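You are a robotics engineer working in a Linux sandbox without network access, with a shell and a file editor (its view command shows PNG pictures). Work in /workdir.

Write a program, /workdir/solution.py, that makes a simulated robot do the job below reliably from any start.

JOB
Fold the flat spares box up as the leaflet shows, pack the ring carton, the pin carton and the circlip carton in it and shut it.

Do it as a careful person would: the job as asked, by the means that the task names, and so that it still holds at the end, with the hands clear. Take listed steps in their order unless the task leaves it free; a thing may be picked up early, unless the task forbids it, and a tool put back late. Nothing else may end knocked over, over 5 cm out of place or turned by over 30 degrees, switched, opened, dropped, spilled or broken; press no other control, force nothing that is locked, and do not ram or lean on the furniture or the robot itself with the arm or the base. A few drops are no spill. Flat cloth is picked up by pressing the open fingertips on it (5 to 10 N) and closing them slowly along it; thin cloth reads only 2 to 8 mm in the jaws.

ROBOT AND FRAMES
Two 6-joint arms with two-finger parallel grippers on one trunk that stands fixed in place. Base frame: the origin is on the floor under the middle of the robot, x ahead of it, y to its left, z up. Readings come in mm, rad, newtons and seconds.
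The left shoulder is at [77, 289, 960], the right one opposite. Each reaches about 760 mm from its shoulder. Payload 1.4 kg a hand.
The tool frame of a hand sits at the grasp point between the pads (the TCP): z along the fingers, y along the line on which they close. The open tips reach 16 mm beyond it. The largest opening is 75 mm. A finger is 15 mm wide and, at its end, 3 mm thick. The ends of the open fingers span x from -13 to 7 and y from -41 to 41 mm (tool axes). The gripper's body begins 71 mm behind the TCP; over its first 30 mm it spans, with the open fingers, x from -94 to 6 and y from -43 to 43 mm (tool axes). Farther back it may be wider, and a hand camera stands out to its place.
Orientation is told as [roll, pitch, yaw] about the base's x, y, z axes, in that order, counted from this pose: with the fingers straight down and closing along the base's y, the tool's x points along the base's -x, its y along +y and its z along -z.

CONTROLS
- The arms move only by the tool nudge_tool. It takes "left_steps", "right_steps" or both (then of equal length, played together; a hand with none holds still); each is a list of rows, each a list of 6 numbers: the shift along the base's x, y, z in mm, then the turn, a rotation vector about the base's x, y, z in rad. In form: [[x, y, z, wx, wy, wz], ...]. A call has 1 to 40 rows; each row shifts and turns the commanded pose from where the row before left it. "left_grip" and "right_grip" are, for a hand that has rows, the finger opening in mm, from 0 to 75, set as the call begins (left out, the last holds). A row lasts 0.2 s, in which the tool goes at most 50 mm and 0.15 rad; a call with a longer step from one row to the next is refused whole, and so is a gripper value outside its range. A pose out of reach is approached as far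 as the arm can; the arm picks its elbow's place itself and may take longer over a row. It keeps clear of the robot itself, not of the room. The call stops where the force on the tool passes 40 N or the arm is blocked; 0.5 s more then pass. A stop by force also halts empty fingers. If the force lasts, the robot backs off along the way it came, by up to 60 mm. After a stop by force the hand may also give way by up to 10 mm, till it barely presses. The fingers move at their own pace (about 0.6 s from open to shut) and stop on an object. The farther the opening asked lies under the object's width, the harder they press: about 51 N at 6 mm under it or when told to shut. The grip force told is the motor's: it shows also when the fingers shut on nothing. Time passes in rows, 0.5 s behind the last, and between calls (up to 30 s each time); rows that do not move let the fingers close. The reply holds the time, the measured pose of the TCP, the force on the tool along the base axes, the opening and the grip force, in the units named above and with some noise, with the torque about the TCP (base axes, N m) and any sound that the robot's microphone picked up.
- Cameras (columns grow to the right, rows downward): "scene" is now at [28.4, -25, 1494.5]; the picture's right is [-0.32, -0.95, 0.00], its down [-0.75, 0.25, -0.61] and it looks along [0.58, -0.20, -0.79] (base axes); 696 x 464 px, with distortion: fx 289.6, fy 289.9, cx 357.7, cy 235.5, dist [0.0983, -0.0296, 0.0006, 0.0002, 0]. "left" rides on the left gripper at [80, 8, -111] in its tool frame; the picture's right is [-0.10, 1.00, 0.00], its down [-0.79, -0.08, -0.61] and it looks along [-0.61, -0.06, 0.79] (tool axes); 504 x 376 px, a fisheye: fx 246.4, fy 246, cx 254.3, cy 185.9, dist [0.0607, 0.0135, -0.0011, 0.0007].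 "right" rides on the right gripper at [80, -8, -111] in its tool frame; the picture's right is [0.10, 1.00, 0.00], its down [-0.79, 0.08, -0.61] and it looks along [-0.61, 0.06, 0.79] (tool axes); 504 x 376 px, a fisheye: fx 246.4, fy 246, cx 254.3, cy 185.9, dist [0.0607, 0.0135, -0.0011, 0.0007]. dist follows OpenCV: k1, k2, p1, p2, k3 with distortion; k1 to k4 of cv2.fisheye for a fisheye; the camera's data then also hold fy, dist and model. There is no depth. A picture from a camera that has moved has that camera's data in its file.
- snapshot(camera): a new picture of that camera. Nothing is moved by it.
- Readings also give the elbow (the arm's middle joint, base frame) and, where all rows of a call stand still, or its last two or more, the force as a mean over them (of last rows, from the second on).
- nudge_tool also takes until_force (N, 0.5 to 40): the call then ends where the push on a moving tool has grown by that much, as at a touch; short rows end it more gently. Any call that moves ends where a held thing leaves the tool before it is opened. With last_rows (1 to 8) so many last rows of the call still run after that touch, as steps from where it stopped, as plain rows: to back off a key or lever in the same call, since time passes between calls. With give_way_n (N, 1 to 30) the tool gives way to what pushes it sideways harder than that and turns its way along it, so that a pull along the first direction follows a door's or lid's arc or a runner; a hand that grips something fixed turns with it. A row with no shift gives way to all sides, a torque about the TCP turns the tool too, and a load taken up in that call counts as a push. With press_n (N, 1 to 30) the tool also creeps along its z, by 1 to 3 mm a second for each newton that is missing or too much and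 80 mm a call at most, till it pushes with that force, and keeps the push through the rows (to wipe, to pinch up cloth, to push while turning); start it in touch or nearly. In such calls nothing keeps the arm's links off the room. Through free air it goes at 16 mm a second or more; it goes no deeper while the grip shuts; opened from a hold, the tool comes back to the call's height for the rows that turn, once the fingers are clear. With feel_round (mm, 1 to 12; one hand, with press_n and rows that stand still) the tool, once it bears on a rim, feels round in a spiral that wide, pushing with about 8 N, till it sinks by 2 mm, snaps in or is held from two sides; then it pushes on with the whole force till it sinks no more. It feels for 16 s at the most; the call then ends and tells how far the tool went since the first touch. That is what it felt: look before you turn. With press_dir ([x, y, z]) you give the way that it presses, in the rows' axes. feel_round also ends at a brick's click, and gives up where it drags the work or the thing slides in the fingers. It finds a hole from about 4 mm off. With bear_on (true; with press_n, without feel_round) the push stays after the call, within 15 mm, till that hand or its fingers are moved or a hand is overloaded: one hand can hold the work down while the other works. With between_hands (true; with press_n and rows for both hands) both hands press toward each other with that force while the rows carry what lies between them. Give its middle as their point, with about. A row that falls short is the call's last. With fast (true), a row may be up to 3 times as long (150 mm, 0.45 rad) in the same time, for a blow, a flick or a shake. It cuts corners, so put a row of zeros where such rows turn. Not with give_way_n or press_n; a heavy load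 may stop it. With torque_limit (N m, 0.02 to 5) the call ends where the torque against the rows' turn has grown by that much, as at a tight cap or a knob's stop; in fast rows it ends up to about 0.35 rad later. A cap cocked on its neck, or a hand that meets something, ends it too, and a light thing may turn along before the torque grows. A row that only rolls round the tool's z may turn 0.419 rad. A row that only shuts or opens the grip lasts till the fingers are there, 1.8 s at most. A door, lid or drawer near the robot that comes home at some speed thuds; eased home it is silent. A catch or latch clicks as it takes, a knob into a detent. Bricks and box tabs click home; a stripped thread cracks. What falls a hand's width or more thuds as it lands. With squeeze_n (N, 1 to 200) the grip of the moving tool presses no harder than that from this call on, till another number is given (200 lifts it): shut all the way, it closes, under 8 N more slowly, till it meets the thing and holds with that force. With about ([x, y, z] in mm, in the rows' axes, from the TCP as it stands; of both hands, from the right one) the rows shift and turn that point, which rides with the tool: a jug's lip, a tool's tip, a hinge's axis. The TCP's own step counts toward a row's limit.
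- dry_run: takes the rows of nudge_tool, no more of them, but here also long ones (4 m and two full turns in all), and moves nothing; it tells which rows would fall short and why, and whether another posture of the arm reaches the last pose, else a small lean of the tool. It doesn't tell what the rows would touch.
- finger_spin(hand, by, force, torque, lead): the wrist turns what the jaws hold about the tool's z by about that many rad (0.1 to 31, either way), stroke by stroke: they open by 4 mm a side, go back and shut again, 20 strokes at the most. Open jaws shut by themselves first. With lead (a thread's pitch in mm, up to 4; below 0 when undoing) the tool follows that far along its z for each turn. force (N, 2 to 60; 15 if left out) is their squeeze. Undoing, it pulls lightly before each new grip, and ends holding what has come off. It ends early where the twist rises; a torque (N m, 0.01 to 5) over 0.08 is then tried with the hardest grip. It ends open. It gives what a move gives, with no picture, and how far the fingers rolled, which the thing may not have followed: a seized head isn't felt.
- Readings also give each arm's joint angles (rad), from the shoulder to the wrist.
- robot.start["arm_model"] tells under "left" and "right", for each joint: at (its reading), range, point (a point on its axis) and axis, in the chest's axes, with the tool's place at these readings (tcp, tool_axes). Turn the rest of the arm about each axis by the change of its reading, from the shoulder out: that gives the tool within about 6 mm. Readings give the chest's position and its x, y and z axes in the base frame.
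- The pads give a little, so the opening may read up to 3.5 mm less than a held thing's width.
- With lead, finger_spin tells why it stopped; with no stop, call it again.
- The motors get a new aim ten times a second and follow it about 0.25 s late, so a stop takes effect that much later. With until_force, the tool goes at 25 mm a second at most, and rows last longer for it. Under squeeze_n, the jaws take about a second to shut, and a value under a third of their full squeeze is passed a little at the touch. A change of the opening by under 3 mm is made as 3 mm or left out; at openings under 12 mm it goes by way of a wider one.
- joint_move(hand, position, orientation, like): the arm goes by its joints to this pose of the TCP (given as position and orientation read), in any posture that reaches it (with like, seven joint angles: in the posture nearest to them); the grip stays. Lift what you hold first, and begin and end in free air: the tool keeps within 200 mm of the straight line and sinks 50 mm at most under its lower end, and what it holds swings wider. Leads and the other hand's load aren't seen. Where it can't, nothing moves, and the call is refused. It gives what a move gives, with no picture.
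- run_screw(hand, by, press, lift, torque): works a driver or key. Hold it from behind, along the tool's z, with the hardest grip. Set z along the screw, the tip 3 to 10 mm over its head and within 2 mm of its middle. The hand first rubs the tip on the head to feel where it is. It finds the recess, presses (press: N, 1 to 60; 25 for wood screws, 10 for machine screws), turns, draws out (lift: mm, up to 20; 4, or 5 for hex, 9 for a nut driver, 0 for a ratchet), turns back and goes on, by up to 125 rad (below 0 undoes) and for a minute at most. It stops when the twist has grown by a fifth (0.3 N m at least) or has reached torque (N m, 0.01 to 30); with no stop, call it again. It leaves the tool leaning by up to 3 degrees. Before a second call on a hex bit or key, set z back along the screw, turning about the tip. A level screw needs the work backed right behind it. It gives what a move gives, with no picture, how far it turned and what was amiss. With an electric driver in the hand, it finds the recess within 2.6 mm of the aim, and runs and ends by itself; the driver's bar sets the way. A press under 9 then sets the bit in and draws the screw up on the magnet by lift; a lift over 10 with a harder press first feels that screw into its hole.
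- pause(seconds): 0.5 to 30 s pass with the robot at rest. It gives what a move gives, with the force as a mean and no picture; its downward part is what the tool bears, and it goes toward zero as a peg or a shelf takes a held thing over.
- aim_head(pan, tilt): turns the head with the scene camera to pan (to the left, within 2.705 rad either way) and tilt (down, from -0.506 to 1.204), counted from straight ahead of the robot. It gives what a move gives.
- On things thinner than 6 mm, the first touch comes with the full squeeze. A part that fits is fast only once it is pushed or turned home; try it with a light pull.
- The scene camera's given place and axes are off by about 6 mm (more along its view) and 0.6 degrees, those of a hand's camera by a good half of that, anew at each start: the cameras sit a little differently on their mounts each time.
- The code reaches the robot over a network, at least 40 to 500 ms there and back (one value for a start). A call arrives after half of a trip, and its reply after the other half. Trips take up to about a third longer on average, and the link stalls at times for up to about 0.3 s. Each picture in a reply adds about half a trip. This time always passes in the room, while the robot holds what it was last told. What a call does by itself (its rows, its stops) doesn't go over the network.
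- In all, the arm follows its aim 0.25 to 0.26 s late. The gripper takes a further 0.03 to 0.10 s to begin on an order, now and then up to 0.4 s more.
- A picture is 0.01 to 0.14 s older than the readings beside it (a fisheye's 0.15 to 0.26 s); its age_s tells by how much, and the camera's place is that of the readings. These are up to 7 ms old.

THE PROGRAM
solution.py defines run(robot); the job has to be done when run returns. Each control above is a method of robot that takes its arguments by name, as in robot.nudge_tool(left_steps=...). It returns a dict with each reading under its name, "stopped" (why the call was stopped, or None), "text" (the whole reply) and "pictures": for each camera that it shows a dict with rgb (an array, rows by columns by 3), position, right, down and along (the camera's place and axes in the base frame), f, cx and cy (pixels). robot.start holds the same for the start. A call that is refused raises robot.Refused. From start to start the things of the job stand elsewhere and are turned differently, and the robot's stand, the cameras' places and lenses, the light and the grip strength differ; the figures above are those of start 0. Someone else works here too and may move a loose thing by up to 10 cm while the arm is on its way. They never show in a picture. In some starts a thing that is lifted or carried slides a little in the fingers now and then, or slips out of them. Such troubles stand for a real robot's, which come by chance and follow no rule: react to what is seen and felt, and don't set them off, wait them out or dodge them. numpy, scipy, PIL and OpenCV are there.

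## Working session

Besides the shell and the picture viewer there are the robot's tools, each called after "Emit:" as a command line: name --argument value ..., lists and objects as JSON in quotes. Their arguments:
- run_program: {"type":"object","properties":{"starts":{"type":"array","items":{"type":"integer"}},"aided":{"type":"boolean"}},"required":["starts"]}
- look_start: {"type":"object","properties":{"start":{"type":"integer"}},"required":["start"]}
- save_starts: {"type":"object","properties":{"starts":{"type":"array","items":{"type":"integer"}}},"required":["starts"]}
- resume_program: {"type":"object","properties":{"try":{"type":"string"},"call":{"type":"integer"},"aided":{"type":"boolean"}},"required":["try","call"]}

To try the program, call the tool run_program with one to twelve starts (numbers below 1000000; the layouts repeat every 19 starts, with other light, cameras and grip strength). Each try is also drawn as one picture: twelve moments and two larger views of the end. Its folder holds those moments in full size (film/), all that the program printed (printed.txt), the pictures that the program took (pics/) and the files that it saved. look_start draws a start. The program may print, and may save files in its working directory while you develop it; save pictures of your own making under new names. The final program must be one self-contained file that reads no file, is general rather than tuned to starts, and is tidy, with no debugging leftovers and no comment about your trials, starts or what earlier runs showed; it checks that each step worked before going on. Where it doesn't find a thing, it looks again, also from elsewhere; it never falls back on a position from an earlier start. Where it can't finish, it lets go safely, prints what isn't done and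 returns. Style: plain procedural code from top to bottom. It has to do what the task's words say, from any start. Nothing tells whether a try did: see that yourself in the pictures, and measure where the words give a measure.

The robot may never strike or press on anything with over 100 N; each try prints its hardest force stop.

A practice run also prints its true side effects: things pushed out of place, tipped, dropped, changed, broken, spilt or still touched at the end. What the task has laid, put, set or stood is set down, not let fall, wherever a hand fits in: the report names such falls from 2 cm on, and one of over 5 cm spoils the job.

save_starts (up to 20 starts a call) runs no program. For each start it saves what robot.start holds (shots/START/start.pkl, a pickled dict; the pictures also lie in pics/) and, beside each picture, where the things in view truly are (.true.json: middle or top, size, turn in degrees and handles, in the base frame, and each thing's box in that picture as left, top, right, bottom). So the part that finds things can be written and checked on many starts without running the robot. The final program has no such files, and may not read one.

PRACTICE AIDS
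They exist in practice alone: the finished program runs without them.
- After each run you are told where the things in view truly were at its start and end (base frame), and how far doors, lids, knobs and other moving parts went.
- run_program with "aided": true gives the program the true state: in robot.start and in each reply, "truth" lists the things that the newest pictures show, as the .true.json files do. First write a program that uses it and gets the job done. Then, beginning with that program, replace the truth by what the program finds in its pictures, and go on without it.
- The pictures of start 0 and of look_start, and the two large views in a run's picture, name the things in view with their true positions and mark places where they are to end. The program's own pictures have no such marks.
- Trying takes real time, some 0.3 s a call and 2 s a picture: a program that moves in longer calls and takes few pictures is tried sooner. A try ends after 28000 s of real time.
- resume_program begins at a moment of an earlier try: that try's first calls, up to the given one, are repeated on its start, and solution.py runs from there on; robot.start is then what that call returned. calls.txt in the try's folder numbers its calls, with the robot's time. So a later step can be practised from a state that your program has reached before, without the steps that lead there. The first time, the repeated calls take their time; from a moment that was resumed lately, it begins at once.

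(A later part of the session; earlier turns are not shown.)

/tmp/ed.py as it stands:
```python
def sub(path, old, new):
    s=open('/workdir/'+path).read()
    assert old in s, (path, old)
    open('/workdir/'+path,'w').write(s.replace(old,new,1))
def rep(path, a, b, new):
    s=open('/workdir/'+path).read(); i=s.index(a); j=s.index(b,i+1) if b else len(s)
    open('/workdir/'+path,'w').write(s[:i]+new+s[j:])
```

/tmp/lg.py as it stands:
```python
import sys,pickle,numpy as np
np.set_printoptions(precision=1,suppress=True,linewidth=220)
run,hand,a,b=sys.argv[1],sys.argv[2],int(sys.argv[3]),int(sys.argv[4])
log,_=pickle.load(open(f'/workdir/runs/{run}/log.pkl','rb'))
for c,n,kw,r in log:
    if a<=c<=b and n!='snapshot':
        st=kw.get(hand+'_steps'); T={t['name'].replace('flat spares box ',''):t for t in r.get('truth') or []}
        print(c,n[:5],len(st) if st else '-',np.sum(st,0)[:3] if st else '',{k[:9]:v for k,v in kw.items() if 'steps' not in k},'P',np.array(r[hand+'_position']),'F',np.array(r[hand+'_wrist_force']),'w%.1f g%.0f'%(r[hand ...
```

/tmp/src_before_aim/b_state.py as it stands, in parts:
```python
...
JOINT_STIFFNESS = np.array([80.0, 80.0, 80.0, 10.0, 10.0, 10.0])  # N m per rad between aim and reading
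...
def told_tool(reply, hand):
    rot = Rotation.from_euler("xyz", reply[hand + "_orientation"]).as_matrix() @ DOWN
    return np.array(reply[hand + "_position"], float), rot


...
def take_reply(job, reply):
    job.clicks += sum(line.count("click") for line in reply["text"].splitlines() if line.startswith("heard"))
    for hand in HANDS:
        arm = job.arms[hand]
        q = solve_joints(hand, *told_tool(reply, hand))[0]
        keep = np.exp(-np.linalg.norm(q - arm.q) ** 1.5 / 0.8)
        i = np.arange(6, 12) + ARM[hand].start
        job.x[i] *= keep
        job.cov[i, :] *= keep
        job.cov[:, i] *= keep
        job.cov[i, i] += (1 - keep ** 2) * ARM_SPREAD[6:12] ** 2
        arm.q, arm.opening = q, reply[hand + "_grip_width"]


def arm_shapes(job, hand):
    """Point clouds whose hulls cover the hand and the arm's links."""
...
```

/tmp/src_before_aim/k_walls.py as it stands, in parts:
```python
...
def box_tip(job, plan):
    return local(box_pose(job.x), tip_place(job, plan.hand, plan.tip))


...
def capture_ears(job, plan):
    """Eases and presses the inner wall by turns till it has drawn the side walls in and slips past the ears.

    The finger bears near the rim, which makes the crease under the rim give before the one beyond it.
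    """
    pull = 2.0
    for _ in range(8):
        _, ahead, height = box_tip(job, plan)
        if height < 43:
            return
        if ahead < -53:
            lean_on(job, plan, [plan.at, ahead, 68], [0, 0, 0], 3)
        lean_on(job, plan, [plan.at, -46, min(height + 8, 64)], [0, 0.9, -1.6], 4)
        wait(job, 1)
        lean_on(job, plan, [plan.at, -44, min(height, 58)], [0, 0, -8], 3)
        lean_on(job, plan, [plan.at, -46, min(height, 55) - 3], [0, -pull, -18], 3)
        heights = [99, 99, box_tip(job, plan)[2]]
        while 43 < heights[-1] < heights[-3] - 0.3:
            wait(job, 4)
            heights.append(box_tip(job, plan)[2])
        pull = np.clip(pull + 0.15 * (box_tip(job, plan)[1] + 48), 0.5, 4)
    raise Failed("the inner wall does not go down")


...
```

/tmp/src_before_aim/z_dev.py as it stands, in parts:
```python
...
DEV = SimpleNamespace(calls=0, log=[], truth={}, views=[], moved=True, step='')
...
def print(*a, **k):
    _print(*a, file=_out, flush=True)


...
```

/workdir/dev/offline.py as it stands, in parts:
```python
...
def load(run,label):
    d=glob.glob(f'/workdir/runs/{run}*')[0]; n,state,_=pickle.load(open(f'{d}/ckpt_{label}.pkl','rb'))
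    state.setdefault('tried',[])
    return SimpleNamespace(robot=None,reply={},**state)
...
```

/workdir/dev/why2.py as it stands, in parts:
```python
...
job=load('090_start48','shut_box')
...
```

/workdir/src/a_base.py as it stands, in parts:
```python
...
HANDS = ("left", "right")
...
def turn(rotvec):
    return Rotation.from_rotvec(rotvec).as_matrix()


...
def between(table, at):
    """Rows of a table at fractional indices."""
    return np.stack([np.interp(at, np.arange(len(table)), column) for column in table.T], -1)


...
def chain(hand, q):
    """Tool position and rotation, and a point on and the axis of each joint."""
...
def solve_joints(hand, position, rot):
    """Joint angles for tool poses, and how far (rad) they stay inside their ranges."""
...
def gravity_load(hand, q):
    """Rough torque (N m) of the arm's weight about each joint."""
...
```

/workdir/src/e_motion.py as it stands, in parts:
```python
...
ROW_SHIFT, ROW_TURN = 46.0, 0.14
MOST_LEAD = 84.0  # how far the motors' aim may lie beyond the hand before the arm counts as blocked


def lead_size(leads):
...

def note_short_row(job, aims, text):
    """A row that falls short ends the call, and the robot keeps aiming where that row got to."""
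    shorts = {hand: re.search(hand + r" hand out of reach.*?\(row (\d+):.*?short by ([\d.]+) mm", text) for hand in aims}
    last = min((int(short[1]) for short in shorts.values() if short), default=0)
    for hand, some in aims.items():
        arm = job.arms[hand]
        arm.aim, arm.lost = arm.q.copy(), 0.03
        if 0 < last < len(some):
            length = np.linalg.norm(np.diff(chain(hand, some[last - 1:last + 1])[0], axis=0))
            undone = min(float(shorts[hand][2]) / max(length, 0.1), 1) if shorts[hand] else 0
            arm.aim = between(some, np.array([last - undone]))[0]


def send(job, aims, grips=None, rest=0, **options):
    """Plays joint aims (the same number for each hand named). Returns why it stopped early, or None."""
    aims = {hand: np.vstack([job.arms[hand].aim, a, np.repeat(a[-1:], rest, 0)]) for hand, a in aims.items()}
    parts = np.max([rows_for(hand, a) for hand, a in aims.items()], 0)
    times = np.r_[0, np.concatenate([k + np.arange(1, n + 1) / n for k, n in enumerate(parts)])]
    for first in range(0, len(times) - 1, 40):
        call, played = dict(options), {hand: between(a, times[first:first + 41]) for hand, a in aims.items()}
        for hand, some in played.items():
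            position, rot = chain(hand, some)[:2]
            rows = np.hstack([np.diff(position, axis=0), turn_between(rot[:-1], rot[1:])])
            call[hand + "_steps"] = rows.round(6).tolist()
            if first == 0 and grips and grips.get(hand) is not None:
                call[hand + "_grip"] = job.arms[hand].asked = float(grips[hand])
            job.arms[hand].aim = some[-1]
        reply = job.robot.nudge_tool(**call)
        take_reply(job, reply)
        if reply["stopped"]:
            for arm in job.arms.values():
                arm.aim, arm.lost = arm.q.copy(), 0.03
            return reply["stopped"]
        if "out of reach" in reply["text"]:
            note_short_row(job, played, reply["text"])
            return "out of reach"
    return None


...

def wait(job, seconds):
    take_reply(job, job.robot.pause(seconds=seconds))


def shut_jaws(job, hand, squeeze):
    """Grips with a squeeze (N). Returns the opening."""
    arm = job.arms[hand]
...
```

View /workdir/runs/130_start246/film.png

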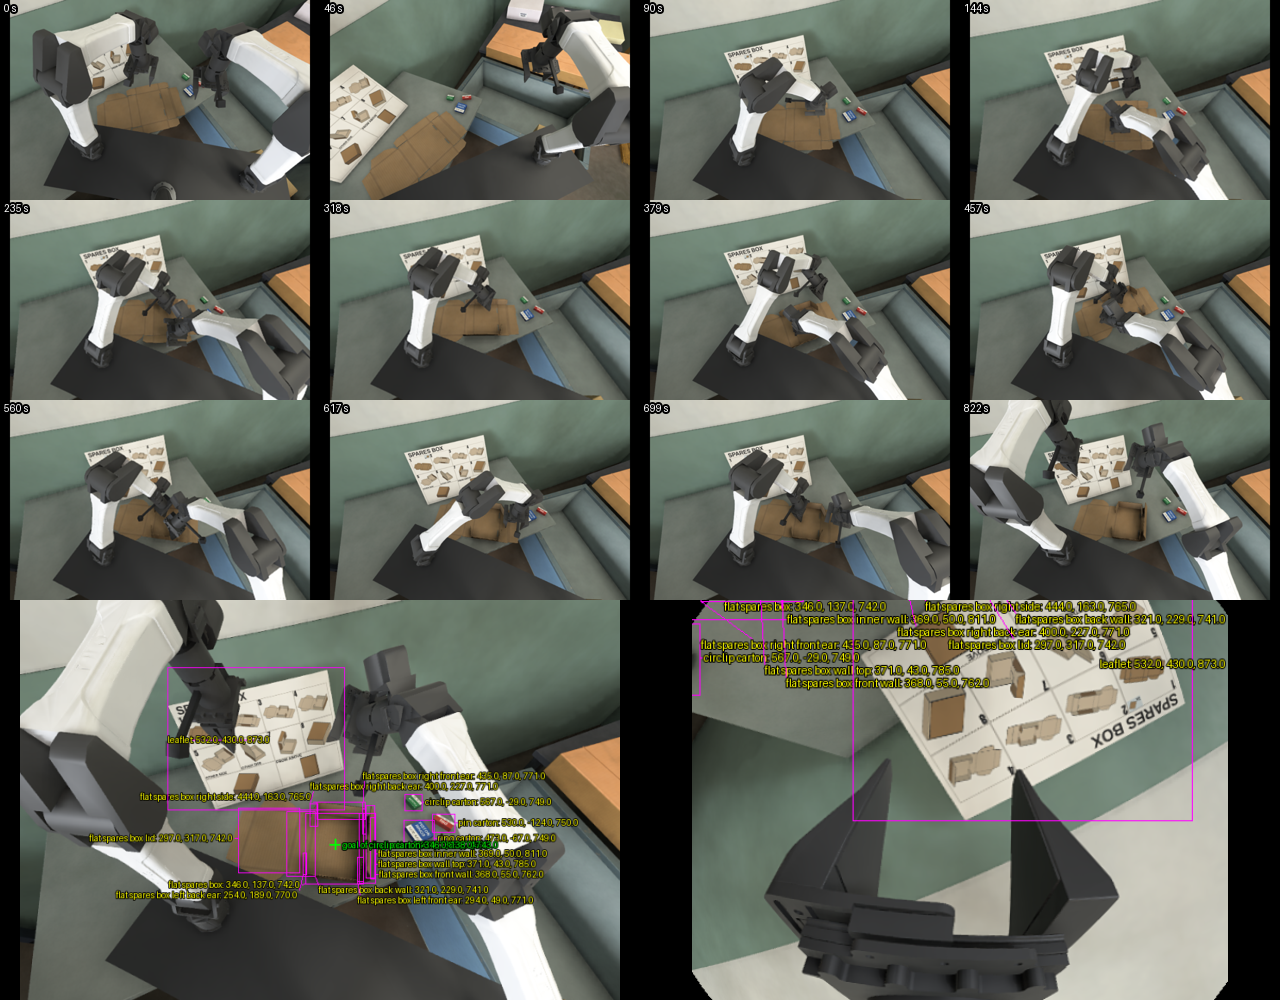

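```bash
cd /workdir && cat > /tmp/aimfit.py <<'EOF'
import sys,pickle,glob,numpy as np,os
os.makedirs('/tmp/chk',exist_ok=True); os.chdir('/tmp/chk')
np.set_printoptions(precision=3,suppress=True,linewidth=220)
g={'__name__':'x'}
exec(''.join(open(f).read() for f in sorted(glob.glob('/workdir/src/[a-y]_*.py'))),g); globals().update({k:v for k,v in g.items() if not k.startswith('__')})
rows=[]
for d in sorted(glob.glob('/workdir/runs/'+sys.argv[1])):
    log,_=pickle.load(open(d+'/log.pkl','rb'))
    cmd={h:None for h in HANDS}
    for c,n,kw,r in log:
        if n=='snapshot':
            if r.get('stopped') or 'stopped' in r['text']: print('SNAP STOP',d,c,r['text'][:200])
            continue
        for h in HANDS:
            st=kw.get(h+'_steps')
            if cmd[h] is not None and st:
                p,R=cmd[h]
                for s in st:
                    p=p+np.array(s[:3]); R=turn(s[3:])@R
                cmd[h]=(p,R)
            if r['stopped'] or 'out of reach' in r['text']:
                cmd[h]=told_tool(r,h) if r['stopped'] and h in r['stopped']+r['text'].split('\n')[0] and False else None
                continue
            tool=told_tool(r,h)
            if cmd[h] is None and c<3: cmd[h]=tool
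            if cmd[h] is None: continue
            q=solve_joints(h,*tool)[0]; a=solve_joints(h,*cmd[h])[0]
            pos,rot,pts,ax=chain(h,q)
            F=np.array(r[h+'_wrist_force']);T=np.array(r[h+'_wrist_torque'])
            tau=-(np.cross(ax,pos-pts)@F/1000+ax@T)
            rows.append(np.r_[a-q,tau,gravity_load(h,q),c,np.linalg.norm(cmd[h][0]-tool[0]),np.linalg.norm(cmd[h][0]-chain(h,q+tau/JOINT_STIFFNESS)[0])])
    # report other stops
    for c,n,kw,r in log:
        if n not in('nudge_tool','snapshot') and r.get('stopped'): print('STOP in',n,d[-12:],c)
A=np.array(rows); print(len(A))
for j in range(6):
    X=np.c_[A[:,6+j],np.ones(len(A)),A[:,12+j]]
    co=np.linalg.lstsq(X,A[:,j],rcond=None)[0]
    print(j,'K',1/co[0],co[1:],'res',np.std(A[:,j]-X@co),'raw',np.std(A[:,j]))
print('lead',np.percentile(A[:,-2],[50,90,99,100]),'resid',np.percentile(A[:,-1],[50,90,99,100]))
b=A[:,-2]>40; print('big',b.sum(),np.percentile(A[b,-1],[50,90,99,100]))
EOF
python3 /tmp/aimfit.py '130_*'; python3 /tmp/aimfit.py '12[678]_*'; grep -n "take_reply\|job.robot\." src/*.py
```

```text
STOP in pause 130_start246 360
STOP in pause 130_start318 331
3612
0 K 82.51851201026872 [-0.005  0.   ] res 0.016478068397335472 raw 0.018296287588689748
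1 K 78.14042560808369 [-0.008  0.004] res 0.02783913722770981 raw 0.05918584699928806
2 K 110.23062696381875 [-0.013  0.001] res 0.031204342169815012 raw 0.03719942193508503
3 K 82.06527020947232 [0.001 0.054] res 0.04284271483489273 raw 0.048573621721983554
4 K 12.442974813892654 [0.007 0.006] res 0.028260854309418625 raw 0.06032724199585743
5 K 14.867161413991694 [0.01  0.174] res 0.029395357984817173 raw 0.0340887142434085
lead [ 15.98   84.934  97.983 102.825] resid [ 16.677  55.106  94.166 125.114]
big 1100 [15.255 32.86  69.316 83.004]
STOP in pause 128_start271 360
22206
0 K 95.76475301649822 [-0.006  0.   ] res 0.0166603096075489 raw 0.018239478015153673
1 K 76.99099436029388 [-0.014  0.004] res 0.026227708789199663 raw 0.06023708714700374
2 K 118.36178395824471 [ 0.01  -0.002] res 0.029576367857375056 raw 0.03598395664261047
3 K 90.75644530350365 [-0.003  0.055] res 0.043367482844286306 raw 0.048761548208075635
4 K 11.807974298229935 [0.006 0.005] res 0.028068385337033843 raw 0.06433158507661021
5 K 16.934678728683767 [0.01  0.091] res 0.029373361023696733 raw 0.03288893753667319
lead [ 16.406  86.794 100.906 114.264] resid [ 18.514  62.474 101.893 133.905]
big 7110 [ 16.561  37.396  72.827 106.781]
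src/b_state.py:201:def take_reply(job, reply):
src/c_vision.py:7:    return job.robot.snapshot(camera=name)["pictures"][name]
src/e_motion.py:61:        reply = job.robot.nudge_tool(**call)
src/e_motion.py:62:        take_reply(job, reply)
src/e_motion.py:173:    take_reply(job, job.robot.pause(seconds=seconds))
src/g_survey.py:50:    take_reply(job, job.robot.aim_head(pan=float(pan), tilt=1.0))
src/j_slide.py:201:    except (Failed, job.robot.Refused):
```

```bash
cd /workdir && cat > /tmp/aimfit2.py <<'EOF'
import sys,pickle,glob,numpy as np,os
os.makedirs('/tmp/chk',exist_ok=True); os.chdir('/tmp/chk')
np.set_printoptions(precision=3,suppress=True,linewidth=220)
g={'__name__':'x'}
exec(''.join(open(f).read() for f in sorted(glob.glob('/workdir/src/[a-y]_*.py'))),g); globals().update({k:v for k,v in g.items() if not k.startswith('__')})
rows=[]
for d in sorted(glob.glob('/workdir/runs/'+sys.argv[1])):
    log,views=pickle.load(open(d+'/log.pkl','rb'))
    L={c:(n,kw,r) for c,n,kw,r in log}
    seen=set()
    for v in views:
        c=v[0]
        while c>0 and L[c][0]=='snapshot': c-=1
        if c<=0 or c in seen: continue
        seen.add(c)
        r=L[c][2]
        for h in HANDS:
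            arm=v[4]['arms'][h]
            if arm.lost.max()>0.004 if hasattr(arm.lost,'max') else arm.lost>0.004: continue
            tool=told_tool(r,h)
            q=solve_joints(h,*tool)[0]; a=arm.aim
            pos,rot,pts,ax=chain(h,q)
            F=np.array(r[h+'_wrist_force']);T=np.array(r[h+'_wrist_torque'])
            tau=-(np.cross(ax,pos-pts)@F/1000+ax@T)
            ap=chain(h,a)[0]
            rows.append(np.r_[a-q,tau,gravity_load(h,q),c,np.linalg.norm(ap-tool[0]),np.linalg.norm(ap-chain(h,q+tau/JOINT_STIFFNESS)[0])])
A=np.array(rows); print(len(A))
for j in range(6):
    X=np.c_[A[:,6+j],np.ones(len(A)),A[:,12+j]]
    co=np.linalg.lstsq(X,A[:,j],rcond=None)[0]
    print(j,'K',1/co[0],co[1:],'res',np.std(A[:,j]-X@co),'raw',np.std(A[:,j]))
print('lead',np.percentile(A[:,-2],[50,90,99,100]),'resid',np.percentile(A[:,-1],[50,90,99,100]))
b=A[:,-2]>40; print('big',b.sum(),np.percentile(A[b,-1],[50,90,99,100]))
EOF
python3 /tmp/aimfit2.py '127_*'; sed -n 150,209p src/j_slide.py; cat src/h_hold.py
```

```text
2069
0 K 144.9436379162326 [-0.  0.] res 0.005324560666382096 raw 0.0060762534342571435
1 K 85.89761208008342 [-0.02   0.003] res 0.018900246401439204 raw 0.05000668542187226
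2 K 102.80503629997739 [ 0.018 -0.003] res 0.009885668269781586 raw 0.025329684038454727
3 K 329.01673654562694 [-0.005  0.037] res 0.030666749998199606 raw 0.03305731859038174
4 K 11.846821363742619 [-0.     0.006] res 0.01803087343290706 raw 0.051321044402183366
5 K 18.06380504916108 [0.   0.12] res 0.009850224245396033 raw 0.016134438866396088
lead [ 9.149 81.933 92.99  96.853] resid [ 16.276  67.767 105.696 125.62 ]
big 458 [13.981 35.714 53.766 68.674]


def find_plan(job, move):
    """Plans a move. Where the hands cannot do it well, the box is first slid to a better place."""
    plan = move.planner(job, move)
    for _ in range(3):
        pieces = slide_for(job, move, plan.total) if plan.total > move.fair and len(wall_pinches(job)[0]) else []
        if not pieces:
            break
        for piece in pieces:
            slide_box(job, piece)
        plan = move.planner(job, move)
    if plan is NO_PLAN:
        raise Failed("the hands cannot get at the box")
    return plan


def put_back(job, hand):
    """Sets a carton that a hand still holds up in the air down where it was taken."""
    arm = job.arms[hand]
    if arm.load is None or arm.opening < 12 or place(tool_pose(job, hand), arm.load)[:, 2].min() < job.x[2] + 10:
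        return
    position, rot = arm.taken
    if np.linalg.norm((tool_pose(job, hand)[0] - position)[:2]) > 60:
        travel(job, hand, (position + CARRY_HEIGHT * EZ, rot))
    slide(job, hand, (position + 20 * EZ, rot), 14)
    slide(job, hand, (position - EZ, rot), 6, free=False, rest=1)


def let_go(job):
    """Frees both hands, the one that holds the box down last, and parks them."""
    for hand in sorted(HANDS, key=lambda h: job.arms[h].holds is not None):
        put_back(job, hand)
        if np.linalg.norm(tool_pose(job, hand)[0] - park_pose(hand)[0]) > 40:
            stand_off(job, hand, np.clip(job.x[2] + 72 - tip_place(job, hand)[2], 45, 75))
    first, second = sorted(HANDS, key=lambda h: -tool_pose(job, h)[0][2])
    try:
        park(job, first)
    except Failed:
        stand_off(job, first)
    park(job, second)
    park(job, first)


def try_move(job, move, attempt):
    """Plans and plays a move; later attempts go about it differently. After trouble it lets go and looks again."""
    job.variety, job.before = 0.5 * attempt, job.x[FOLDS].copy()
    job.tried = job.tried if attempt else []
    try:
        job.tried = job.tried + [find_plan(job, move)]
        move.player(job, move, job.tried[-1])
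    except (Failed, job.robot.Refused):
        let_go(job)
        doubt(job, PANELS[INDEX[move.panel]].line, 20 * DEG)
        look_again(job)
    if (job.x[FOLDS] - job.before).max() > 8 * DEG:
        job.tried = []
    job.variety = 0.0


# ---------------------------------------------------------------- holding the box down

HOLD_FORCE = 16.0
HOLD_SPOTS = {"floor": grid_points([-64, -32, 0, 32, 64], [-40, -20, 0, 20, 40], [HALF_CARD]),
              "front": grid_points([-50, -25, 0, 25, 50], [-68], [24]),
              "rim": grid_points([-50, -25, 0, 25, 50], [-69], [49.6])}
NO_PLAN = SimpleNamespace(total=14.0)


def claw_points(opening, sides=(1, -1)):
    """Points along the edges of the fingers' ends."""
    z = np.r_[np.arange(16, 6, -0.5), np.arange(6, -26, -1.5)]
    back, front, thick = (np.interp(-z, -FINGER[:, 0], FINGER[:, k]) for k in (1, 2, 3))
    edges = [np.stack([x, y, z], 1) for x in (back, front) for y in (0 * thick, thick)]
    edges += [np.array([[x, y, 16] for x in np.linspace(-5, 6, 12) for y in (0, 1.25, 2.5)])]
    return np.vstack([(np.vstack(edges) + [0, opening / 2, 0]) * [1, side, 1] for side in sides])


def lowest_point(rot):
    """The point of the shut fingers that is lowest at each of these rotations."""
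    points = claw_points(0.0)
    points = points[points[:, 2] == 16]
    return points[turned(rot, points)[..., 2].argmin(-1)]


def hold_choices(job, hand, support, stages):
    """Ways in which the hand could press on the floor, or pinch the front wall, while the box goes through stages."""
    spots = HOLD_SPOTS[support]
    point = in_box(job, spots)
    if support == "floor":
        toward = bearing(hand, point.mean(0))
        twist, lean, sideways = grid_points([-1.5, -1, -0.5, 0, 0.5, 1, 1.5], [0, 0.2, 0.4, 0.55, 0.7, 0.85],
                                            [-0.5, -0.25, 0, 0.25, 0.5]).T
        rots = hand_rotation(toward + twist, np.hypot(lean, sideways), toward + np.arctan2(sideways, lean))
        square = tool_choices(box_heading(job, EY), [-24, -12, 0, 12, 24], np.arange(-36, 37, 12), [90, 270])
        rots, twist = np.concatenate([rots, square]), np.r_[twist, np.ones(len(square))]
        opening, force, touched, awkward = 0, HOLD_FORCE, (), 0.03 * twist ** 2
    elif support == "rim":
        rots = tool_choices(box_heading(job, EY), [14, 22, 30, 38], np.arange(-36, 37, 12), [90, 270])
        opening, force, touched, awkward = 0, HOLD_FORCE, FRONT_PANELS, 0
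    else:
        rots = tool_choices(box_heading(job, EY), [0], np.arange(-40, 41, 10), [90, 270])
        opening, force, touched, awkward = PINCH_OPENING, HOLD_FORCE / 2, FRONT_PANELS, 0
    positions = point[:, None] - np.einsum("nij,nj->ni", rots, lowest_point(rots))
    spot, pick = np.divmod(np.arange(len(spots) * len(rots)), len(rots))
    rated = path_costs(job, hand, positions.reshape(-1, 1, 3), rots[pick][:, None], opening, [], -force * EZ)
    spot, pick = spot[rated.keep], pick[rated.keep]
    choices = SimpleNamespace(spots=spots[spot], rots=rots[pick], balls=rated.balls[:, 0], aimed=rated.aimed[:, 0],
                              costs=rated.costs + 0.4 + (1 + rots[:, 2, 2] + awkward)[pick])
    arm = job.arms[hand]
    if arm.holds is not None and np.linalg.norm(spots - arm.holds, axis=1).min() < 1:
        present = dict(spots=arm.holds, rots=np.zeros((3, 3)), balls=present_balls(job, hand), costs=job.variety,
                       aimed=aimed_balls(hand, arm.aim, np.zeros(3), 0)[0])
        for key, value in present.items():
            setattr(choices, key, np.concatenate([getattr(choices, key), [value]]))
    gaps = card_gaps(stages[0], choices.balls, touched, FINGER_SIDE != 0)
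    for poses in stages[1:]:
        still = ["~" + p.name for p, a, b in zip(PANELS, poses, stages[0]) if np.allclose(a[1], b[1])]
        gaps = np.minimum(gaps, card_gaps(poses, choices.balls, [*touched, *still], FINGER_SIDE != 0))
    choices.costs += crowding((gaps / np.where(FINGER_SIDE != 0, 1.0, 1.5)).min(-1, initial=99), 4, 14)
    return choices


def hold_strain(job, spots, points, forces):
    """How near the floor, held at each of the spots, comes to tipping or turning under forces at points."""
    box = box_pose(job.x)
    points, forces = local(box, points), forces @ box[1]
    down = HOLD_FORCE - forces[:, 2]
    centres = (HOLD_FORCE * spots[:, None] - forces[:, 2:] * points + forces * points[:, 2:]) / down[:, None]
    twists = np.cross(points - spots[:, None], forces)[..., 2] / down
    return (crowding(-outside(PANELS[0], centres).max(1), 5, 45)
            + 0.5 * (np.abs(twists).max(1) / 20) ** 2)


def best_few(rated, count):
    """Indices into rated of its cheapest candidates whose hands lie well apart."""
    costs, picks = rated.costs.copy(), []
    body = rated.balls[:, rated.balls.shape[1] // 2, [CAMERA_BALL, CAMERA_BALL - 1]].reshape(len(costs), 6)
    while len(picks) < count and len(costs) and costs.min() < 10:
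        picks.append(costs.argmin())
        costs[np.linalg.norm(body - body[picks[-1]], axis=1) < 75] = np.inf
    return picks


def retry_cost(job, hand, at, rot):
    """What it costs to go about a move as in the attempts that failed."""
    return sum(0.4 * np.array_equal(failed.at, at) + 0.4 * (np.linalg.norm(turn_between(failed.rot, rot)) < 0.3)
               for failed in job.tried if failed.hand == hand)


def pair_up(job, options, support, stages):
    """Picks the best of the working hand's options that leaves the other hand a way to hold the support down."""
    choices, best = {}, NO_PLAN
    for option in options:
        option.cost += retry_cost(job, option.hand, option.at, option.rot)
    for option in sorted(options, key=lambda o: o.cost):
        if option.cost >= best.total:
            break
        helper = OTHER[option.hand]
        if helper not in choices:
            choices[helper] = hold_choices(job, helper, support, stages)
        holds = choices[helper]
        if len(holds.costs) == 0:
            continue
        costs = holds.costs + (support == "floor") * hold_strain(job, holds.spots, option.points, option.forces)
        for few in np.array_split(np.argsort(costs)[:720], 12):
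            few = few[option.cost + costs[few] < best.total]
            if len(few) == 0:
                break
            totals = option.cost + costs[few] + crowding(arms_gap(holds.balls[few], option.balls), 20, 50)
            few, totals = few[totals < best.total], totals[totals < best.total]
            totals += crowding(arms_gap(holds.aimed[few], option.aimed), 14, 30)
            if len(few) and totals.min() < best.total:
                pick, best = few[totals.argmin()], option
                best.total, best.support, best.spot, best.hold_rot = totals.min(), support, holds.spots[pick], holds.rots[pick]
    return best


def press_down(job, hand, spot, rot):
    """Holds the box down with the shut fingers of one hand."""
    tip = lowest_point(rot)
    if job.arms[hand].holds is not None:
        stand_off(job, hand)
    travel(job, hand, at_tip(in_box(job, spot) + 22 * EZ, rot, tip), 0)
    if spot[2] > HALF_CARD:
        glance(job, hand)
        settle(job, hand, at_tip(in_box(job, spot) + 16 * EZ, rot, tip), tip)
    path = line(tool_pose(job, hand), at_tip(in_box(job, spot), rot, tip), tip=tip, rows=4)
    path = joined(path, *[(path[0][-1:], path[1][-1:])] * 7)
    job.arms[hand].holds = spot
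    rising = [0, 0, 0, 0.03, 0.08, 0.15, 0.3, 0.5, 0.7, 0.87, 1]
    if follow(job, {hand: path}, pushes={hand: np.outer(rising, -HOLD_FORCE * EZ)}):
        raise Failed(f"the {hand} hand could not hold the box down")


def pinch_wall(job, hand, spot, rot):
    """Takes a standing wall between the jaws."""
    tip = lowest_point(rot) * [1, 0, 1]
    if job.arms[hand].holds is not None:
        stand_off(job, hand)
    pose = at_tip(in_box(job, spot), rot, tip)
    travel(job, hand, (pose[0] - rot[:, 2] * 45 / -rot[2, 2], rot), PINCH_OPENING)
    glance(job, hand)
    slide(job, hand, at_tip(in_box(job, spot), rot, tip), 12)
    job.arms[hand].holds = spot
    thinnest, thickest = (5, 14) if job.locked else (0.7, 6)
    if not thinnest < shut_jaws(job, hand, 32) < thickest:
        raise Failed(f"the {hand} hand missed a wall of the box")


def make_room(job, hand, pose):
    """Parks the other hand if it is in the way of this pose."""
    balls = arm_balls(hand, motor_joints(job, hand, *pose)[0], *pose, 0)
    if arms_gap(balls, present_balls(job, OTHER[hand])) < 45:
        park(job, OTHER[hand])


def take_hold(job, plan):
    """Puts the helping hand where the plan wants it, if it is not there yet."""
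    helper = OTHER[plan.hand]
    if job.arms[plan.hand].holds is not None:
        stand_off(job, plan.hand)
    if not plan.hold_rot.any():
        return
    make_room(job, helper, at_tip(in_box(job, plan.spot), plan.hold_rot))
    if plan.support == "front":
        pinch_wall(job, helper, plan.spot, plan.hold_rot)
        through(job, helper, [tool_pose(job, helper)[0] - EZ] * 4, plan.hold_rot, np.zeros(3),
                np.outer([0.1, 0.2, 0.35, 0.5], -HOLD_FORCE * EZ))
    else:
        press_down(job, helper, plan.spot, plan.hold_rot)
    job.arms[helper].hold_aim = job.arms[helper].aim.copy()
```

```bash
cd /workdir && python3 /tmp/lg.py 130_start246 left 357 363; python3 /tmp/lg.py 130_start318 left 328 334;  python3 /tmp/lg.py 130_start318 right 328 334; sed -n '/--- lock_front/,/--- raise_back/p' runs/130_start318/out.txt | cut -c1-200 | head -70
```

```text
357 pause -  {'seconds': 1} P [297.4 164.9 759.2] F [-1.1  2.8 23.6] w0.0 g45 
358 nudge 4 [-1.8  2.  -0.7] {} P [297.4 165.1 759.2] F [-0.2  3.4 22.2] w0.0 g44 
359 nudge 3 [-5.6  6.4 -2.1] {} P [297.1 165.4 758.9] F [ 0.4  1.2 22.5] w0.0 g45 
360 pause -  {'seconds': 4} P [298.4 164.7 760.7] F [-0.4  1.3  4.1] w0.0 g44 
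361 pause -  {'seconds': 4} P [298.7 163.8 761.6] F [-0.1  0.7  3.3] w0.0 g44 
362 nudge 4 [ 7.4 -8.4  2.8] {} P [301.9 161.9 762.3] F [-2.5  1.2  2.1] w0.0 g45 
363 pause -  {'seconds': 1} P [303.5 161.8 762.2] F [-1.6  1.9  2.7] w0.0 g44 
328 nudge 3 [-5.4  6.9 -2.1] {} P [331.4  76.4 759. ] F [-1.5  1.4 22. ] w0.0 g40 
329 pause -  {'seconds': 4} P [331.4  76.4 759. ] F [-1.3  2.  22.5] w0.0 g40 
330 pause -  {'seconds': 4} P [331.3  76.5 759. ] F [-2.7  1.7 22. ] w0.0 g40 
331 pause -  {'seconds': 4} P [335.2  74.  763. ] F [-1.1  1.8  4.3] w0.0 g40 
332 pause -  {'seconds': 4} P [335.5  73.5 763.8] F [-0.6  0.7  3.4] w0.0 g40 
333 pause -  {'seconds': 4} P [335.5  73.5 763.9] F [-0.2  0.1  3.2] w0.0 g40 
334 nudge 5 [  7.8 -10.    3.1] {} P [337.6  71.7 764.3] F [-3.3  1.6  3. ] w0.0 g40 
328 nudge 3 [  1.5 -28.5 -31.6] {} P [370.7 -40.4 810.9] F [-1.2  0.9 23.8] w66.1 g0 
329 pause -  {'seconds': 4} P [371.1 -40.8 808. ] F [-1.   0.8 22.1] w66.1 g0 
330 pause -  {'seconds': 4} P [370.9 -41.  806.5] F [-0.5  0.1 22.2] w66.1 g0 
331 pause -  {'seconds': 4} P [371.1 -39.8 803.7] F [ 0.8 -0.4  3.7] w65.8 g0 
332 pause -  {'seconds': 4} P [370.6 -39.6 805.1] F [-0.5  0.7  2.4] w66.1 g0 
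333 pause -  {'seconds': 4} P [370.6 -39.6 805.4] F [0.8 0.  2.1] w66.1 g0 
334 nudge 5 [12.1 33.7 80.1] {} P [383.2 -11.7 865.3] F [ 0.1 -1.2 -3.6] w66.1 g0 
--- lock_front at call 308, clock 757
 308 >> roll inner: r 0.0/0.7 at 0 z [   0.   -0. -100.] hold [ 0. 40.] [0. 0. 0.] var 0.0 1s
 312 r 26/71 box 352 38 y14 (-3 +2 +1)
       pushed 95% 9.9 N  fe- 125 fe+ 125 fr 98 rim 54 in 12
   [331] stopped (right hand): the force on the tool passed its limit at 40 N (the readings are from after the stop); the commanded pose is now the measured one
 421 !! the inner wall does not go down  s- 79 fe- 76 s+ 78 fe+ 76 fr 39 rim 40 in -1
 430 A 175/182 box 352 34 y14 (-2 +1 +1) in -1/6
 430 >> roll inner: r 0.1/1.6 at 12 z [   0.   -0. -100.] hold [ 0. 40.] [-19. -57. -80.] var 0.5 1s
   [431] left hand out of reach, approached as far as the arm can: row 2 (row 2: joint 4 at its end (1 is at the shoulder); short by 18.0 mm and 0.052 rad)
   [432] left hand out of reach, approached as far as the arm can: row 1 (row 1: joint 4 at its end (1 is at the shoulder); short by 21.0 mm and 0.07 rad)
   [433] left hand out of reach, approached as far as the arm can: row 1 (row 1: joint 4 at its end (1 is at the shoulder); short by 27.0 mm and 0.07 rad)
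 433 !! the left hand was stopped on its way 
   [434] left hand out of reach, approached as far as the arm can: row 1 (row 1: joint 4 at its end (1 is at the shoulder); short by 12.0 mm and 0.035 rad)
   [435] left hand out of reach, approached as far as the arm can: row 1 (row 1: joint 4 at its end (1 is at the shoulder); short by 23.0 mm and 0.052 rad)
   [436] left hand out of reach, approached as far as the arm can: row 2 (row 2: joint 4 at its end (1 is at the shoulder); short by 27.0 mm and 0.105 rad)
 436 !! the left hand was stopped on its way  fr 44
   [437] left hand out of reach, approached as far as the arm can: row 2 (row 2: joint 4 at its end (1 is at the shoulder); short by 13.0 mm and 0.035 rad)
 442 A 178/182 box 352 34 y14 (-2 +1 +1) in -1/6
 442 >> roll inner: r 0.4/2.6 at 0 z [   0.   -0. -100.] hold [ 0. 40.] [-11. -67. -74.] var 1.0 1s
 448 r 85/104 box 352 34 y14 (-2 +2 +1)
       pushed 35% 0.9 N 
 450 !! the inner wall has not curled over 
 458 A 177/181 box 352 34 y14 (-2 +2 +1) in -1/6
 458 >> slide l at [-99. -30.  24.] from [350.  36.  15.] to [380.  45.   8.]
 460 l 65/78 box 352 34 y14 (-3 +2 +1) fe- 76/69
 468 l 85/88 box 396 36 y6 (-3 +2 +1) rim 40/34
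 468 >> roll inner: r 1.1/2.7 at -12 z [   0.   -0. -100.] hold [ 0. 40.] [ 20. -53. -82.] var 1.5 5s
 474 r 101/144 box 396 35 y6 (-3 +2 +0) rim 40/33 in -1/6
       pushed 91% 7.0 N  s- 75 s+ 74 fr 58 rim 54
 487 !! the inner wall was not caught  fe- 88 fe+ 88 fr 79 rim 51 in 4
 495 A 177/179 box 394 39 y6 (-2 +2 +1) fe- 76/81 rim 34 in 1/7
 495 >> roll inner: r 0.2/1.9 at 0 z [   0.   -0. -100.] hold [ 0. 40.] [ 28. -27. -92.] var 2.0 1s
 499 r 143/151 box 394 39 y6 (-2 +3 +1) fe+ 76 fr 55 in 1/11
       pushed 98% 9.7 N  s- 82 fe- 114 s+ 82 fe+ 114 fr 93 rim 67 in 10
 525 r 54/63 box 395 43 y6 (-3 +0 +0) s- 89 fe- 90 s+ 89 fe+ 90 fr 90 rim 79 in 100
   [529] heard: click, click
--- square_back_ears at call 531, clock 1461
 531 >> stroke back ear-: l 0.0/0.7 at [-141.  110.] z [-11. -22. -97.] hold [ 32. -20.] [ -0.  31. -95.] var 0.0 1s
 537 l 75/76 box 394 43 y6 (-3 +0 +1)
       pushed 98% 0.7 N  be- 156
 546 l 85/90 box 394 43 y6 (-2 +3 +1) be- 92
 546 >> stroke back ear+: l 0.1/1.7 at [141. 110.] z [ 11. -22. -97.] hold [-64. -20.] [ 15.  43. -89.] var 0.0 1s
 552 l 97/113 box 393 43 y6 (-1 +2 +1)
       pushed 100% 0.9 N  be+ 161
 562 l 94/121 box 393 43 y6 (-2 +2 +1) be+ 95
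--- raise_back at call 562, clock 1533
```

```bash
cd /workdir && grep -n "wait(" src/*.py && python3 - <<'EOF'
exec(open('/workdir/dev/ed.py').read())
sub('src/b_state.py','''        arm.q, arm.opening = q, reply[hand + "_grip_width"]
''','''        arm.q, arm.opening = q, reply[hand + "_grip_width"]
        if reply["stopped"]:
            arm.aim, arm.lost = q.copy(), 0.03
''')
sub('src/b_state.py','''def take_reply(job, reply):
''','''def take_reply(job, reply):
    """Notes the readings. A stop, even one in a pause, makes both arms aim where they are."""
''')
rep('src/e_motion.py','def note_short_row(','def send(','''def note_short_row(job, aims, reply):
    """A row that falls short ends the call, and a hand that pushes keeps aiming where that row got to."""
    shorts = {hand: re.search(hand + r" hand out of reach.*?\\(row (\\d+):.*?short by ([\\d.]+) mm", reply["text"])
              for hand in aims}
    last = min((int(short[1]) for short in shorts.values() if short), default=0)
    for hand, some in aims.items():
        arm = job.arms[hand]
        arm.aim, arm.lost = arm.q.copy(), 0.03
        if 0 < last < len(some):
            length = np.linalg.norm(np.diff(chain(hand, some[last - 1:last + 1])[0], axis=0))
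            undone = min(float(shorts[hand][2]) / max(length, 0.1), 1) if shorts[hand] else 0
            aim = between(some, np.array([last - undone]))[0]
            force = np.array(reply[hand + "_wrist_force"])
            push = (chain(hand, aim)[0] - chain(hand, arm.q)[0]) / LEAD_PER_NEWTON
            if np.linalg.norm(force + push) < np.linalg.norm(force):
                arm.aim = aim


''')
sub('src/e_motion.py','''        if reply["stopped"]:
            for arm in job.arms.values():
                arm.aim, arm.lost = arm.q.copy(), 0.03
            return reply["stopped"]
        if "out of reach" in reply["text"]:
            note_short_row(job, played, reply["text"])
''','''        if reply["stopped"]:
            return reply["stopped"]
        if "out of reach" in reply["text"]:
            note_short_row(job, played, reply)
''')
sub('src/e_motion.py','''before the arm counts as blocked
''','''before the arm counts as blocked
LEAD_PER_NEWTON = 5.0
''')
sub('src/e_motion.py','''def wait(job, seconds):
    take_reply(job, job.robot.pause(seconds=seconds))
''','''def wait(job, seconds):
    """Returns why the hands were stopped from pushing meanwhile, or None."""
    reply = job.robot.pause(seconds=seconds)
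    take_reply(job, reply)
    return reply["stopped"]
''')
sub('src/k_walls.py','''        while 43 < heights[-1] < heights[-3] - 0.3:
            wait(job, 4)
            heights.append(box_tip(job, plan)[2])
''','''        while 43 < heights[-1] < heights[-3] - 0.3:
            if wait(job, 4):
                plan.force = np.zeros(3)
                break
            heights.append(box_tip(job, plan)[2])
''')
EOF
sed -n 1,75p src/e_motion.py | head -40; cat dev/common.py | head -120
```

```text
src/e_motion.py:172:def wait(job, seconds):
src/g_survey.py:133:        wait(job, 0.5)
src/i_fold.py:151:    wait(job, 2)
src/i_fold.py:258:    wait(job, 4)
src/k_walls.py:179:        wait(job, 1)
src/k_walls.py:184:            wait(job, 4)
src/l_lid.py:86:    wait(job, 3)
src/m_pack.py:120:    wait(job, 0.5)
src/n_shut.py:179:    wait(job, 3)
# ---------------------------------------------------------------- moving

ROW_SHIFT, ROW_TURN = 46.0, 0.14
MOST_LEAD = 84.0  # how far the motors' aim may lie beyond the hand before the arm counts as blocked
LEAD_PER_NEWTON = 5.0


def lead_size(leads):
    """A lead counts for more if it is upward."""
    return np.linalg.norm(leads + 20 * EZ, axis=-1)


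def lead_joints(job, hand, path):
    """Aims that make the joints follow path in spite of their friction, and the way each last went."""
    arm = job.arms[hand]
    lag = joint_lag(job, hand, path)
    play = arm_errors(job, hand)[0][5]
    before, way = arm.q + play * arm.way - JOINT_FLEX * joint_strain(job, hand), arm.way.copy()
    aims = []
    for q, dead in zip(path, lag):
        way = np.clip(way + (q - before) / 0.0015, -1, 1)
        aims.append(q + way * (dead - play))
        before = q
    return np.array(aims), way


def rows_for(hand, aims):
    """Splits each step between aims so that no row is too long. Returns the number of rows for each step."""
    position, rot = chain(hand, aims)[:2]
    shift = np.linalg.norm(np.diff(position, axis=0), axis=1)
    angle = np.linalg.norm(turn_between(rot[:-1], rot[1:]), axis=1)
    return np.maximum(np.ceil(np.maximum(shift / ROW_SHIFT, angle / ROW_TURN) * 1.04), 1).astype(int)


def note_short_row(job, aims, reply):
    """A row that falls short ends the call, and a hand that pushes keeps aiming where that row got to."""
    shorts = {hand: re.search(hand + r" hand out of reach.*?\(row (\d+):.*?short by ([\d.]+) mm", reply["text"])
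              for hand in aims}
    last = min((int(short[1]) for short in shorts.values() if short), default=0)
    for hand, some in aims.items():
def tipbox(job,h,T=TIP): return local(box_pose(job.x),tip_place(job,h,T))
def tr(name): return DEV.truth.get(TRUE_NAMES[SHORT.index(name)],{}).get('now',np.nan)
def tb():
    b=DEV.truth.get('flat spares box'); return b['centre']+[b['yaw'],b['tilt']] if b else [0]*5
def cheat(job):
    for n,k in zip(TRUE_NAMES,PANELS[1:]):
        t=DEV.truth.get(n,{}).get('now')
        if t is not None: expect(job,k.name,t*DEG,1*DEG)
def trs(job=None):
    s=''
    for i,k in enumerate(SHORT):
        t=tr(k); e=job.x[FOLDS][i]/DEG if job else t
        if abs(t-DEV.shown.get(k,0))>2.5 or abs(t-e)>6: s+=' %s %.0f'%(k,t)+('/%.0f'%e if abs(t-e)>2.5 else '')+('MISS' if abs(t-e)>12 else ''); DEV.shown[k]=t
    return s+(' TILT %.0f'%tb()[4] if tb()[4]>1 else '')
DEV.shown={}; DEV.cheat=True; DEV.extra=True; DEV.verbose=False
def snap(job,*names):
    for n in names: take_picture(job,n)
def note(job,hand,tag=''):
    b=tb(); print('%4d %s %s box %.0f %.0f y%.0f (%+.0f %+.0f %+.0f)'%(DEV.calls,hand[0],tag,b[0],b[1],b[3],job.x[0]-b[0],job.x[1]-b[1],wrap(job.x[5]-b[3]*DEG)/DEG)+trs(job))
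_glance=glance; _look_again=look_again; _read=read_creases; _fit_share=fit_share
def fit_share(views):
    DEV.share=' '.join('%d/%d'%(v.fit.shown,v.fit.sought) for v in views); return _fit_share(views)
def glance(job,hand):
    try: return _glance(job,hand)
    finally: note(job,hand,DEV.share)
def look_again(job):
    try: return _look_again(job)
    finally: note(job,'A',DEV.share)
_find_plan=find_plan
def find_plan(job,move):
    t=time.process_time(); name=move.planner.__name__[5:]+' '+getattr(move,'panel',getattr(move,'name',''))
    try: p=_find_plan(job,move)
    finally: t=time.process_time()-t
    B=box_pose(job.x)[1]
    print('%4d >> %s: %s %.1f/%.1f at %s z %s hold %s %s var %.1f %.0fs'%(DEV.calls,name,p.hand[0],getattr(p,'cost',0),p.total,np.round(getattr(p,'at',getattr(p,'slot',0))),(B.T@p.rot[:,2]*100).round(),getattr(p,'spot',[0,0])[:2],(B.T@getattr(p,'hold_rot',B)[:,2]*100).round(),job.variety,t))
    return p
_slide_box=slide_box
def slide_box(job,piece):
    print('%4d >> slide %s at %s from %s to %s'%(DEV.calls,piece.hand[0],piece.spot,(piece.route[0]/[1,1,DEG]).round(),(piece.route[-1]/[1,1,DEG]).round())); _slide_box(job,piece)
_try_move=try_move
def try_move(job,move,attempt):
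    ckpt(job,'%d'%DEV.calls,DEV.step,True); _try_move(job,move,attempt)
def _failed(self,*a):
    Exception.__init__(self,*a); print('%4d !! %s'%(DEV.calls,a[0]),trs())
Failed.__init__=_failed
_lean_on=lean_on
def lean_on(job,plan,point,force,rows=5):
    _lean_on(job,plan,point,force,rows)
    if DEV.verbose: print('       lean',np.array(point,float),force,'at',box_tip(job,plan),trs())
_push_along=push_along
def push_along(job,plan,track,*a):
    r=_push_along(job,plan,track,*a); print('       pushed %.0f%% %.1f N'%(100*r[0]/(len(track.points)-1),np.linalg.norm(r[1])),trs()); return r
DEV_STEPS=[(f.__name__,f) for _,f in STEPS]

def DEVSHOW(job,move,plan,tag):
    arm=job.arms[plan.hand]; way=PANELS[INDEX[move.crease]].way; i,o=pry_tips(job,move,plan.rot,arm.opening); i,o=tipbox(job,plan.hand,i),tipbox(job,plan.hand,o)
    _print('%s%s[w%.1f g%.0f z%.0f I%.0f,%.1f O%.0f,%.1f t%.0f]'%('\n      ' if tag=='press' else '',tag,arm.opening,job.reply[plan.hand+'_grip_force'],job.reply[plan.hand+'_wrist_force'][2],way@i,i[2],way@o,o[2],tr(SHORT[INDEX[move.crease]-1])),end=' ',file=_out,flush=True)
```

```bash
cd /workdir && ./build.py all 130_start246 lock_front
```

```text
resume 130_start246 call 329
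```

Emit:
resume_program --try "130_start246" --call 329 --aided true

```text
start 246: the program ran to its end; ended at 1462 s after 379 calls; force stops 0; side effects: none; picture: runs/131_start246/film.png
truly, at the start (base frame, mm): flat spares box middle [338.0, 138.0, 741.0], turned 24.0 degrees; ring carton middle [473.0, -67.0, 749.0], turned -132.0 degrees; flat spares box inside top [338.0, 140.0, 743.0], turned 24.0 degrees; pin carton middle [530.0, -124.0, 750.0], turned 74.0 degrees; circlip carton middle [567.0, -29.0, 749.0], turned 55.0 degrees; flat spares box back wall middle [300.0, 226.0, 741.0], turned to -0.0 degrees (shut 90.0, open 0.0); flat spares box right side middle [449.0, 187.0, 741.0], turned to 0.0 degrees (shut 90.0, open 0.0); flat spares box right back ear middle [410.0, 274.0, 741.0], turned to 0.0 degrees (shut 90.0, open 0.0); flat spares box front wall middle [377.0, 51.0, 741.0], turned to -0.0 degrees (shut 90.0, open 0.0); flat spares box wall top middle [388.0, 26.0, 741.0], turned to -0.0 degrees (shut 90.0, open 0.0); flat spares box right front ear middle [488.0, 98.0, 741.0], turned to -0.0 degrees (shut 90.0, open 0.0); flat spares box left side middle [228.0, 90.0, 741.0], turned to 0.0 degrees (shut 90.0, open 0.0); flat spares box left front ear middle [267.0, 1.0, 741.0], turned to -0.0 degrees (shut 90.0, open 0.0); flat spares box lid middle [264.0, 309.0, 741.0], turned to -0.0 degrees (shut 90.0, open 0.0); flat spares box left back ear middle [190.0, 177.0, 741.0], turned to 0.0 degrees (shut 90.0, open 0.0); flat spares box inner wall middle [399.0, 1.0, 741.0], turned to -0.0 degrees (shut 90.0, open 0.0)
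truly, at the end (base frame, mm): flat spares box inside top [425.0, 52.0, 743.0], turned 2.0 degrees; leaflet middle [532.0, 430.0, 873.0], turned -46.0 degrees; flat spares box left back ear middle [353.0, 116.0, 766.0], turned to 89.6 degrees (shut 90.0, open 0.0); flat spares box back wall middle [423.0, 123.0, 766.0], turned to 87.5 degrees (shut 90.0, open 0.0); flat spares box lid middle [425.0, 57.0, 787.0], turned to 94.3 degrees (shut 90.0, open 0.0); flat spares box left lid wing middle [333.0, 51.0, 769.0], turned to 88.3 degrees (shut 90.0, open 0.0); flat spares box left side middle [329.0, 47.0, 766.0], turned to 89.7 degrees (shut 90.0, open 0.0)
truly, parts that move: flat spares box back wall turns from 90 (shut) to 0 (open) degrees: -0 at the start, -0.4 to 90.6 on the way, 87.5 at the end; flat spares box right side turns from 90 (shut) to 0 (open) degrees: 0 at the start, 0 to 134.2 on the way, 89 at the end; flat spares box right back ear turns from 90 (shut) to 0 (open) degrees: 0 at the start, -0.1 to 155.6 on the way, 91.5 at the end; flat spares box front wall turns from 90 (shut) to 0 (open) degrees: -0 at the start, -0 to 101.8 on the way, 89.4 at the end; flat spares box wall top turns from 90 (shut) to 0 (open) degrees: -0 at the start, -0 to 97 on the way, 85 at the end; flat spares box right front ear turns from 90 (shut) to 0 (open) degrees: -0 at the start, -0.1 to 137.8 on the way, 89.6 at the end; flat spares box left side turns from 90 (shut) to 0 (open) degrees: 0 at the start, 0 to 135.3 on the way, 89.7 at the end; flat spares box left front ear turns from 90 (shut) to 0 (open) degrees: -0 at the start, -1.9 to 137.9 on the way, 89.6 at the end
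```

```bash
cd /workdir && cat > dev/stoptest.py <<'EOF'
DEV_STEPS=[s for s in DEV_STEPS if s[0]=='lock_front']
DEV.verbose=True
DEV.forced=0
_wait=wait
def wait(job,seconds):
    if seconds==4 and DEV.forced<1:
        DEV.forced+=1
        reply=job.robot.nudge_tool(right_steps=[[0,0,-4,0,0,0]]*3,until_force=0.5)
        take_reply(job,reply)
        print('forced',reply['stopped'],reply['left_wrist_force'],reply['right_wrist_force'])
        return reply['stopped']
    return _wait(job,seconds)
EOF
./build.py stoptest 130_start246 lock_front
```

```text
resume 130_start246 call 329
```

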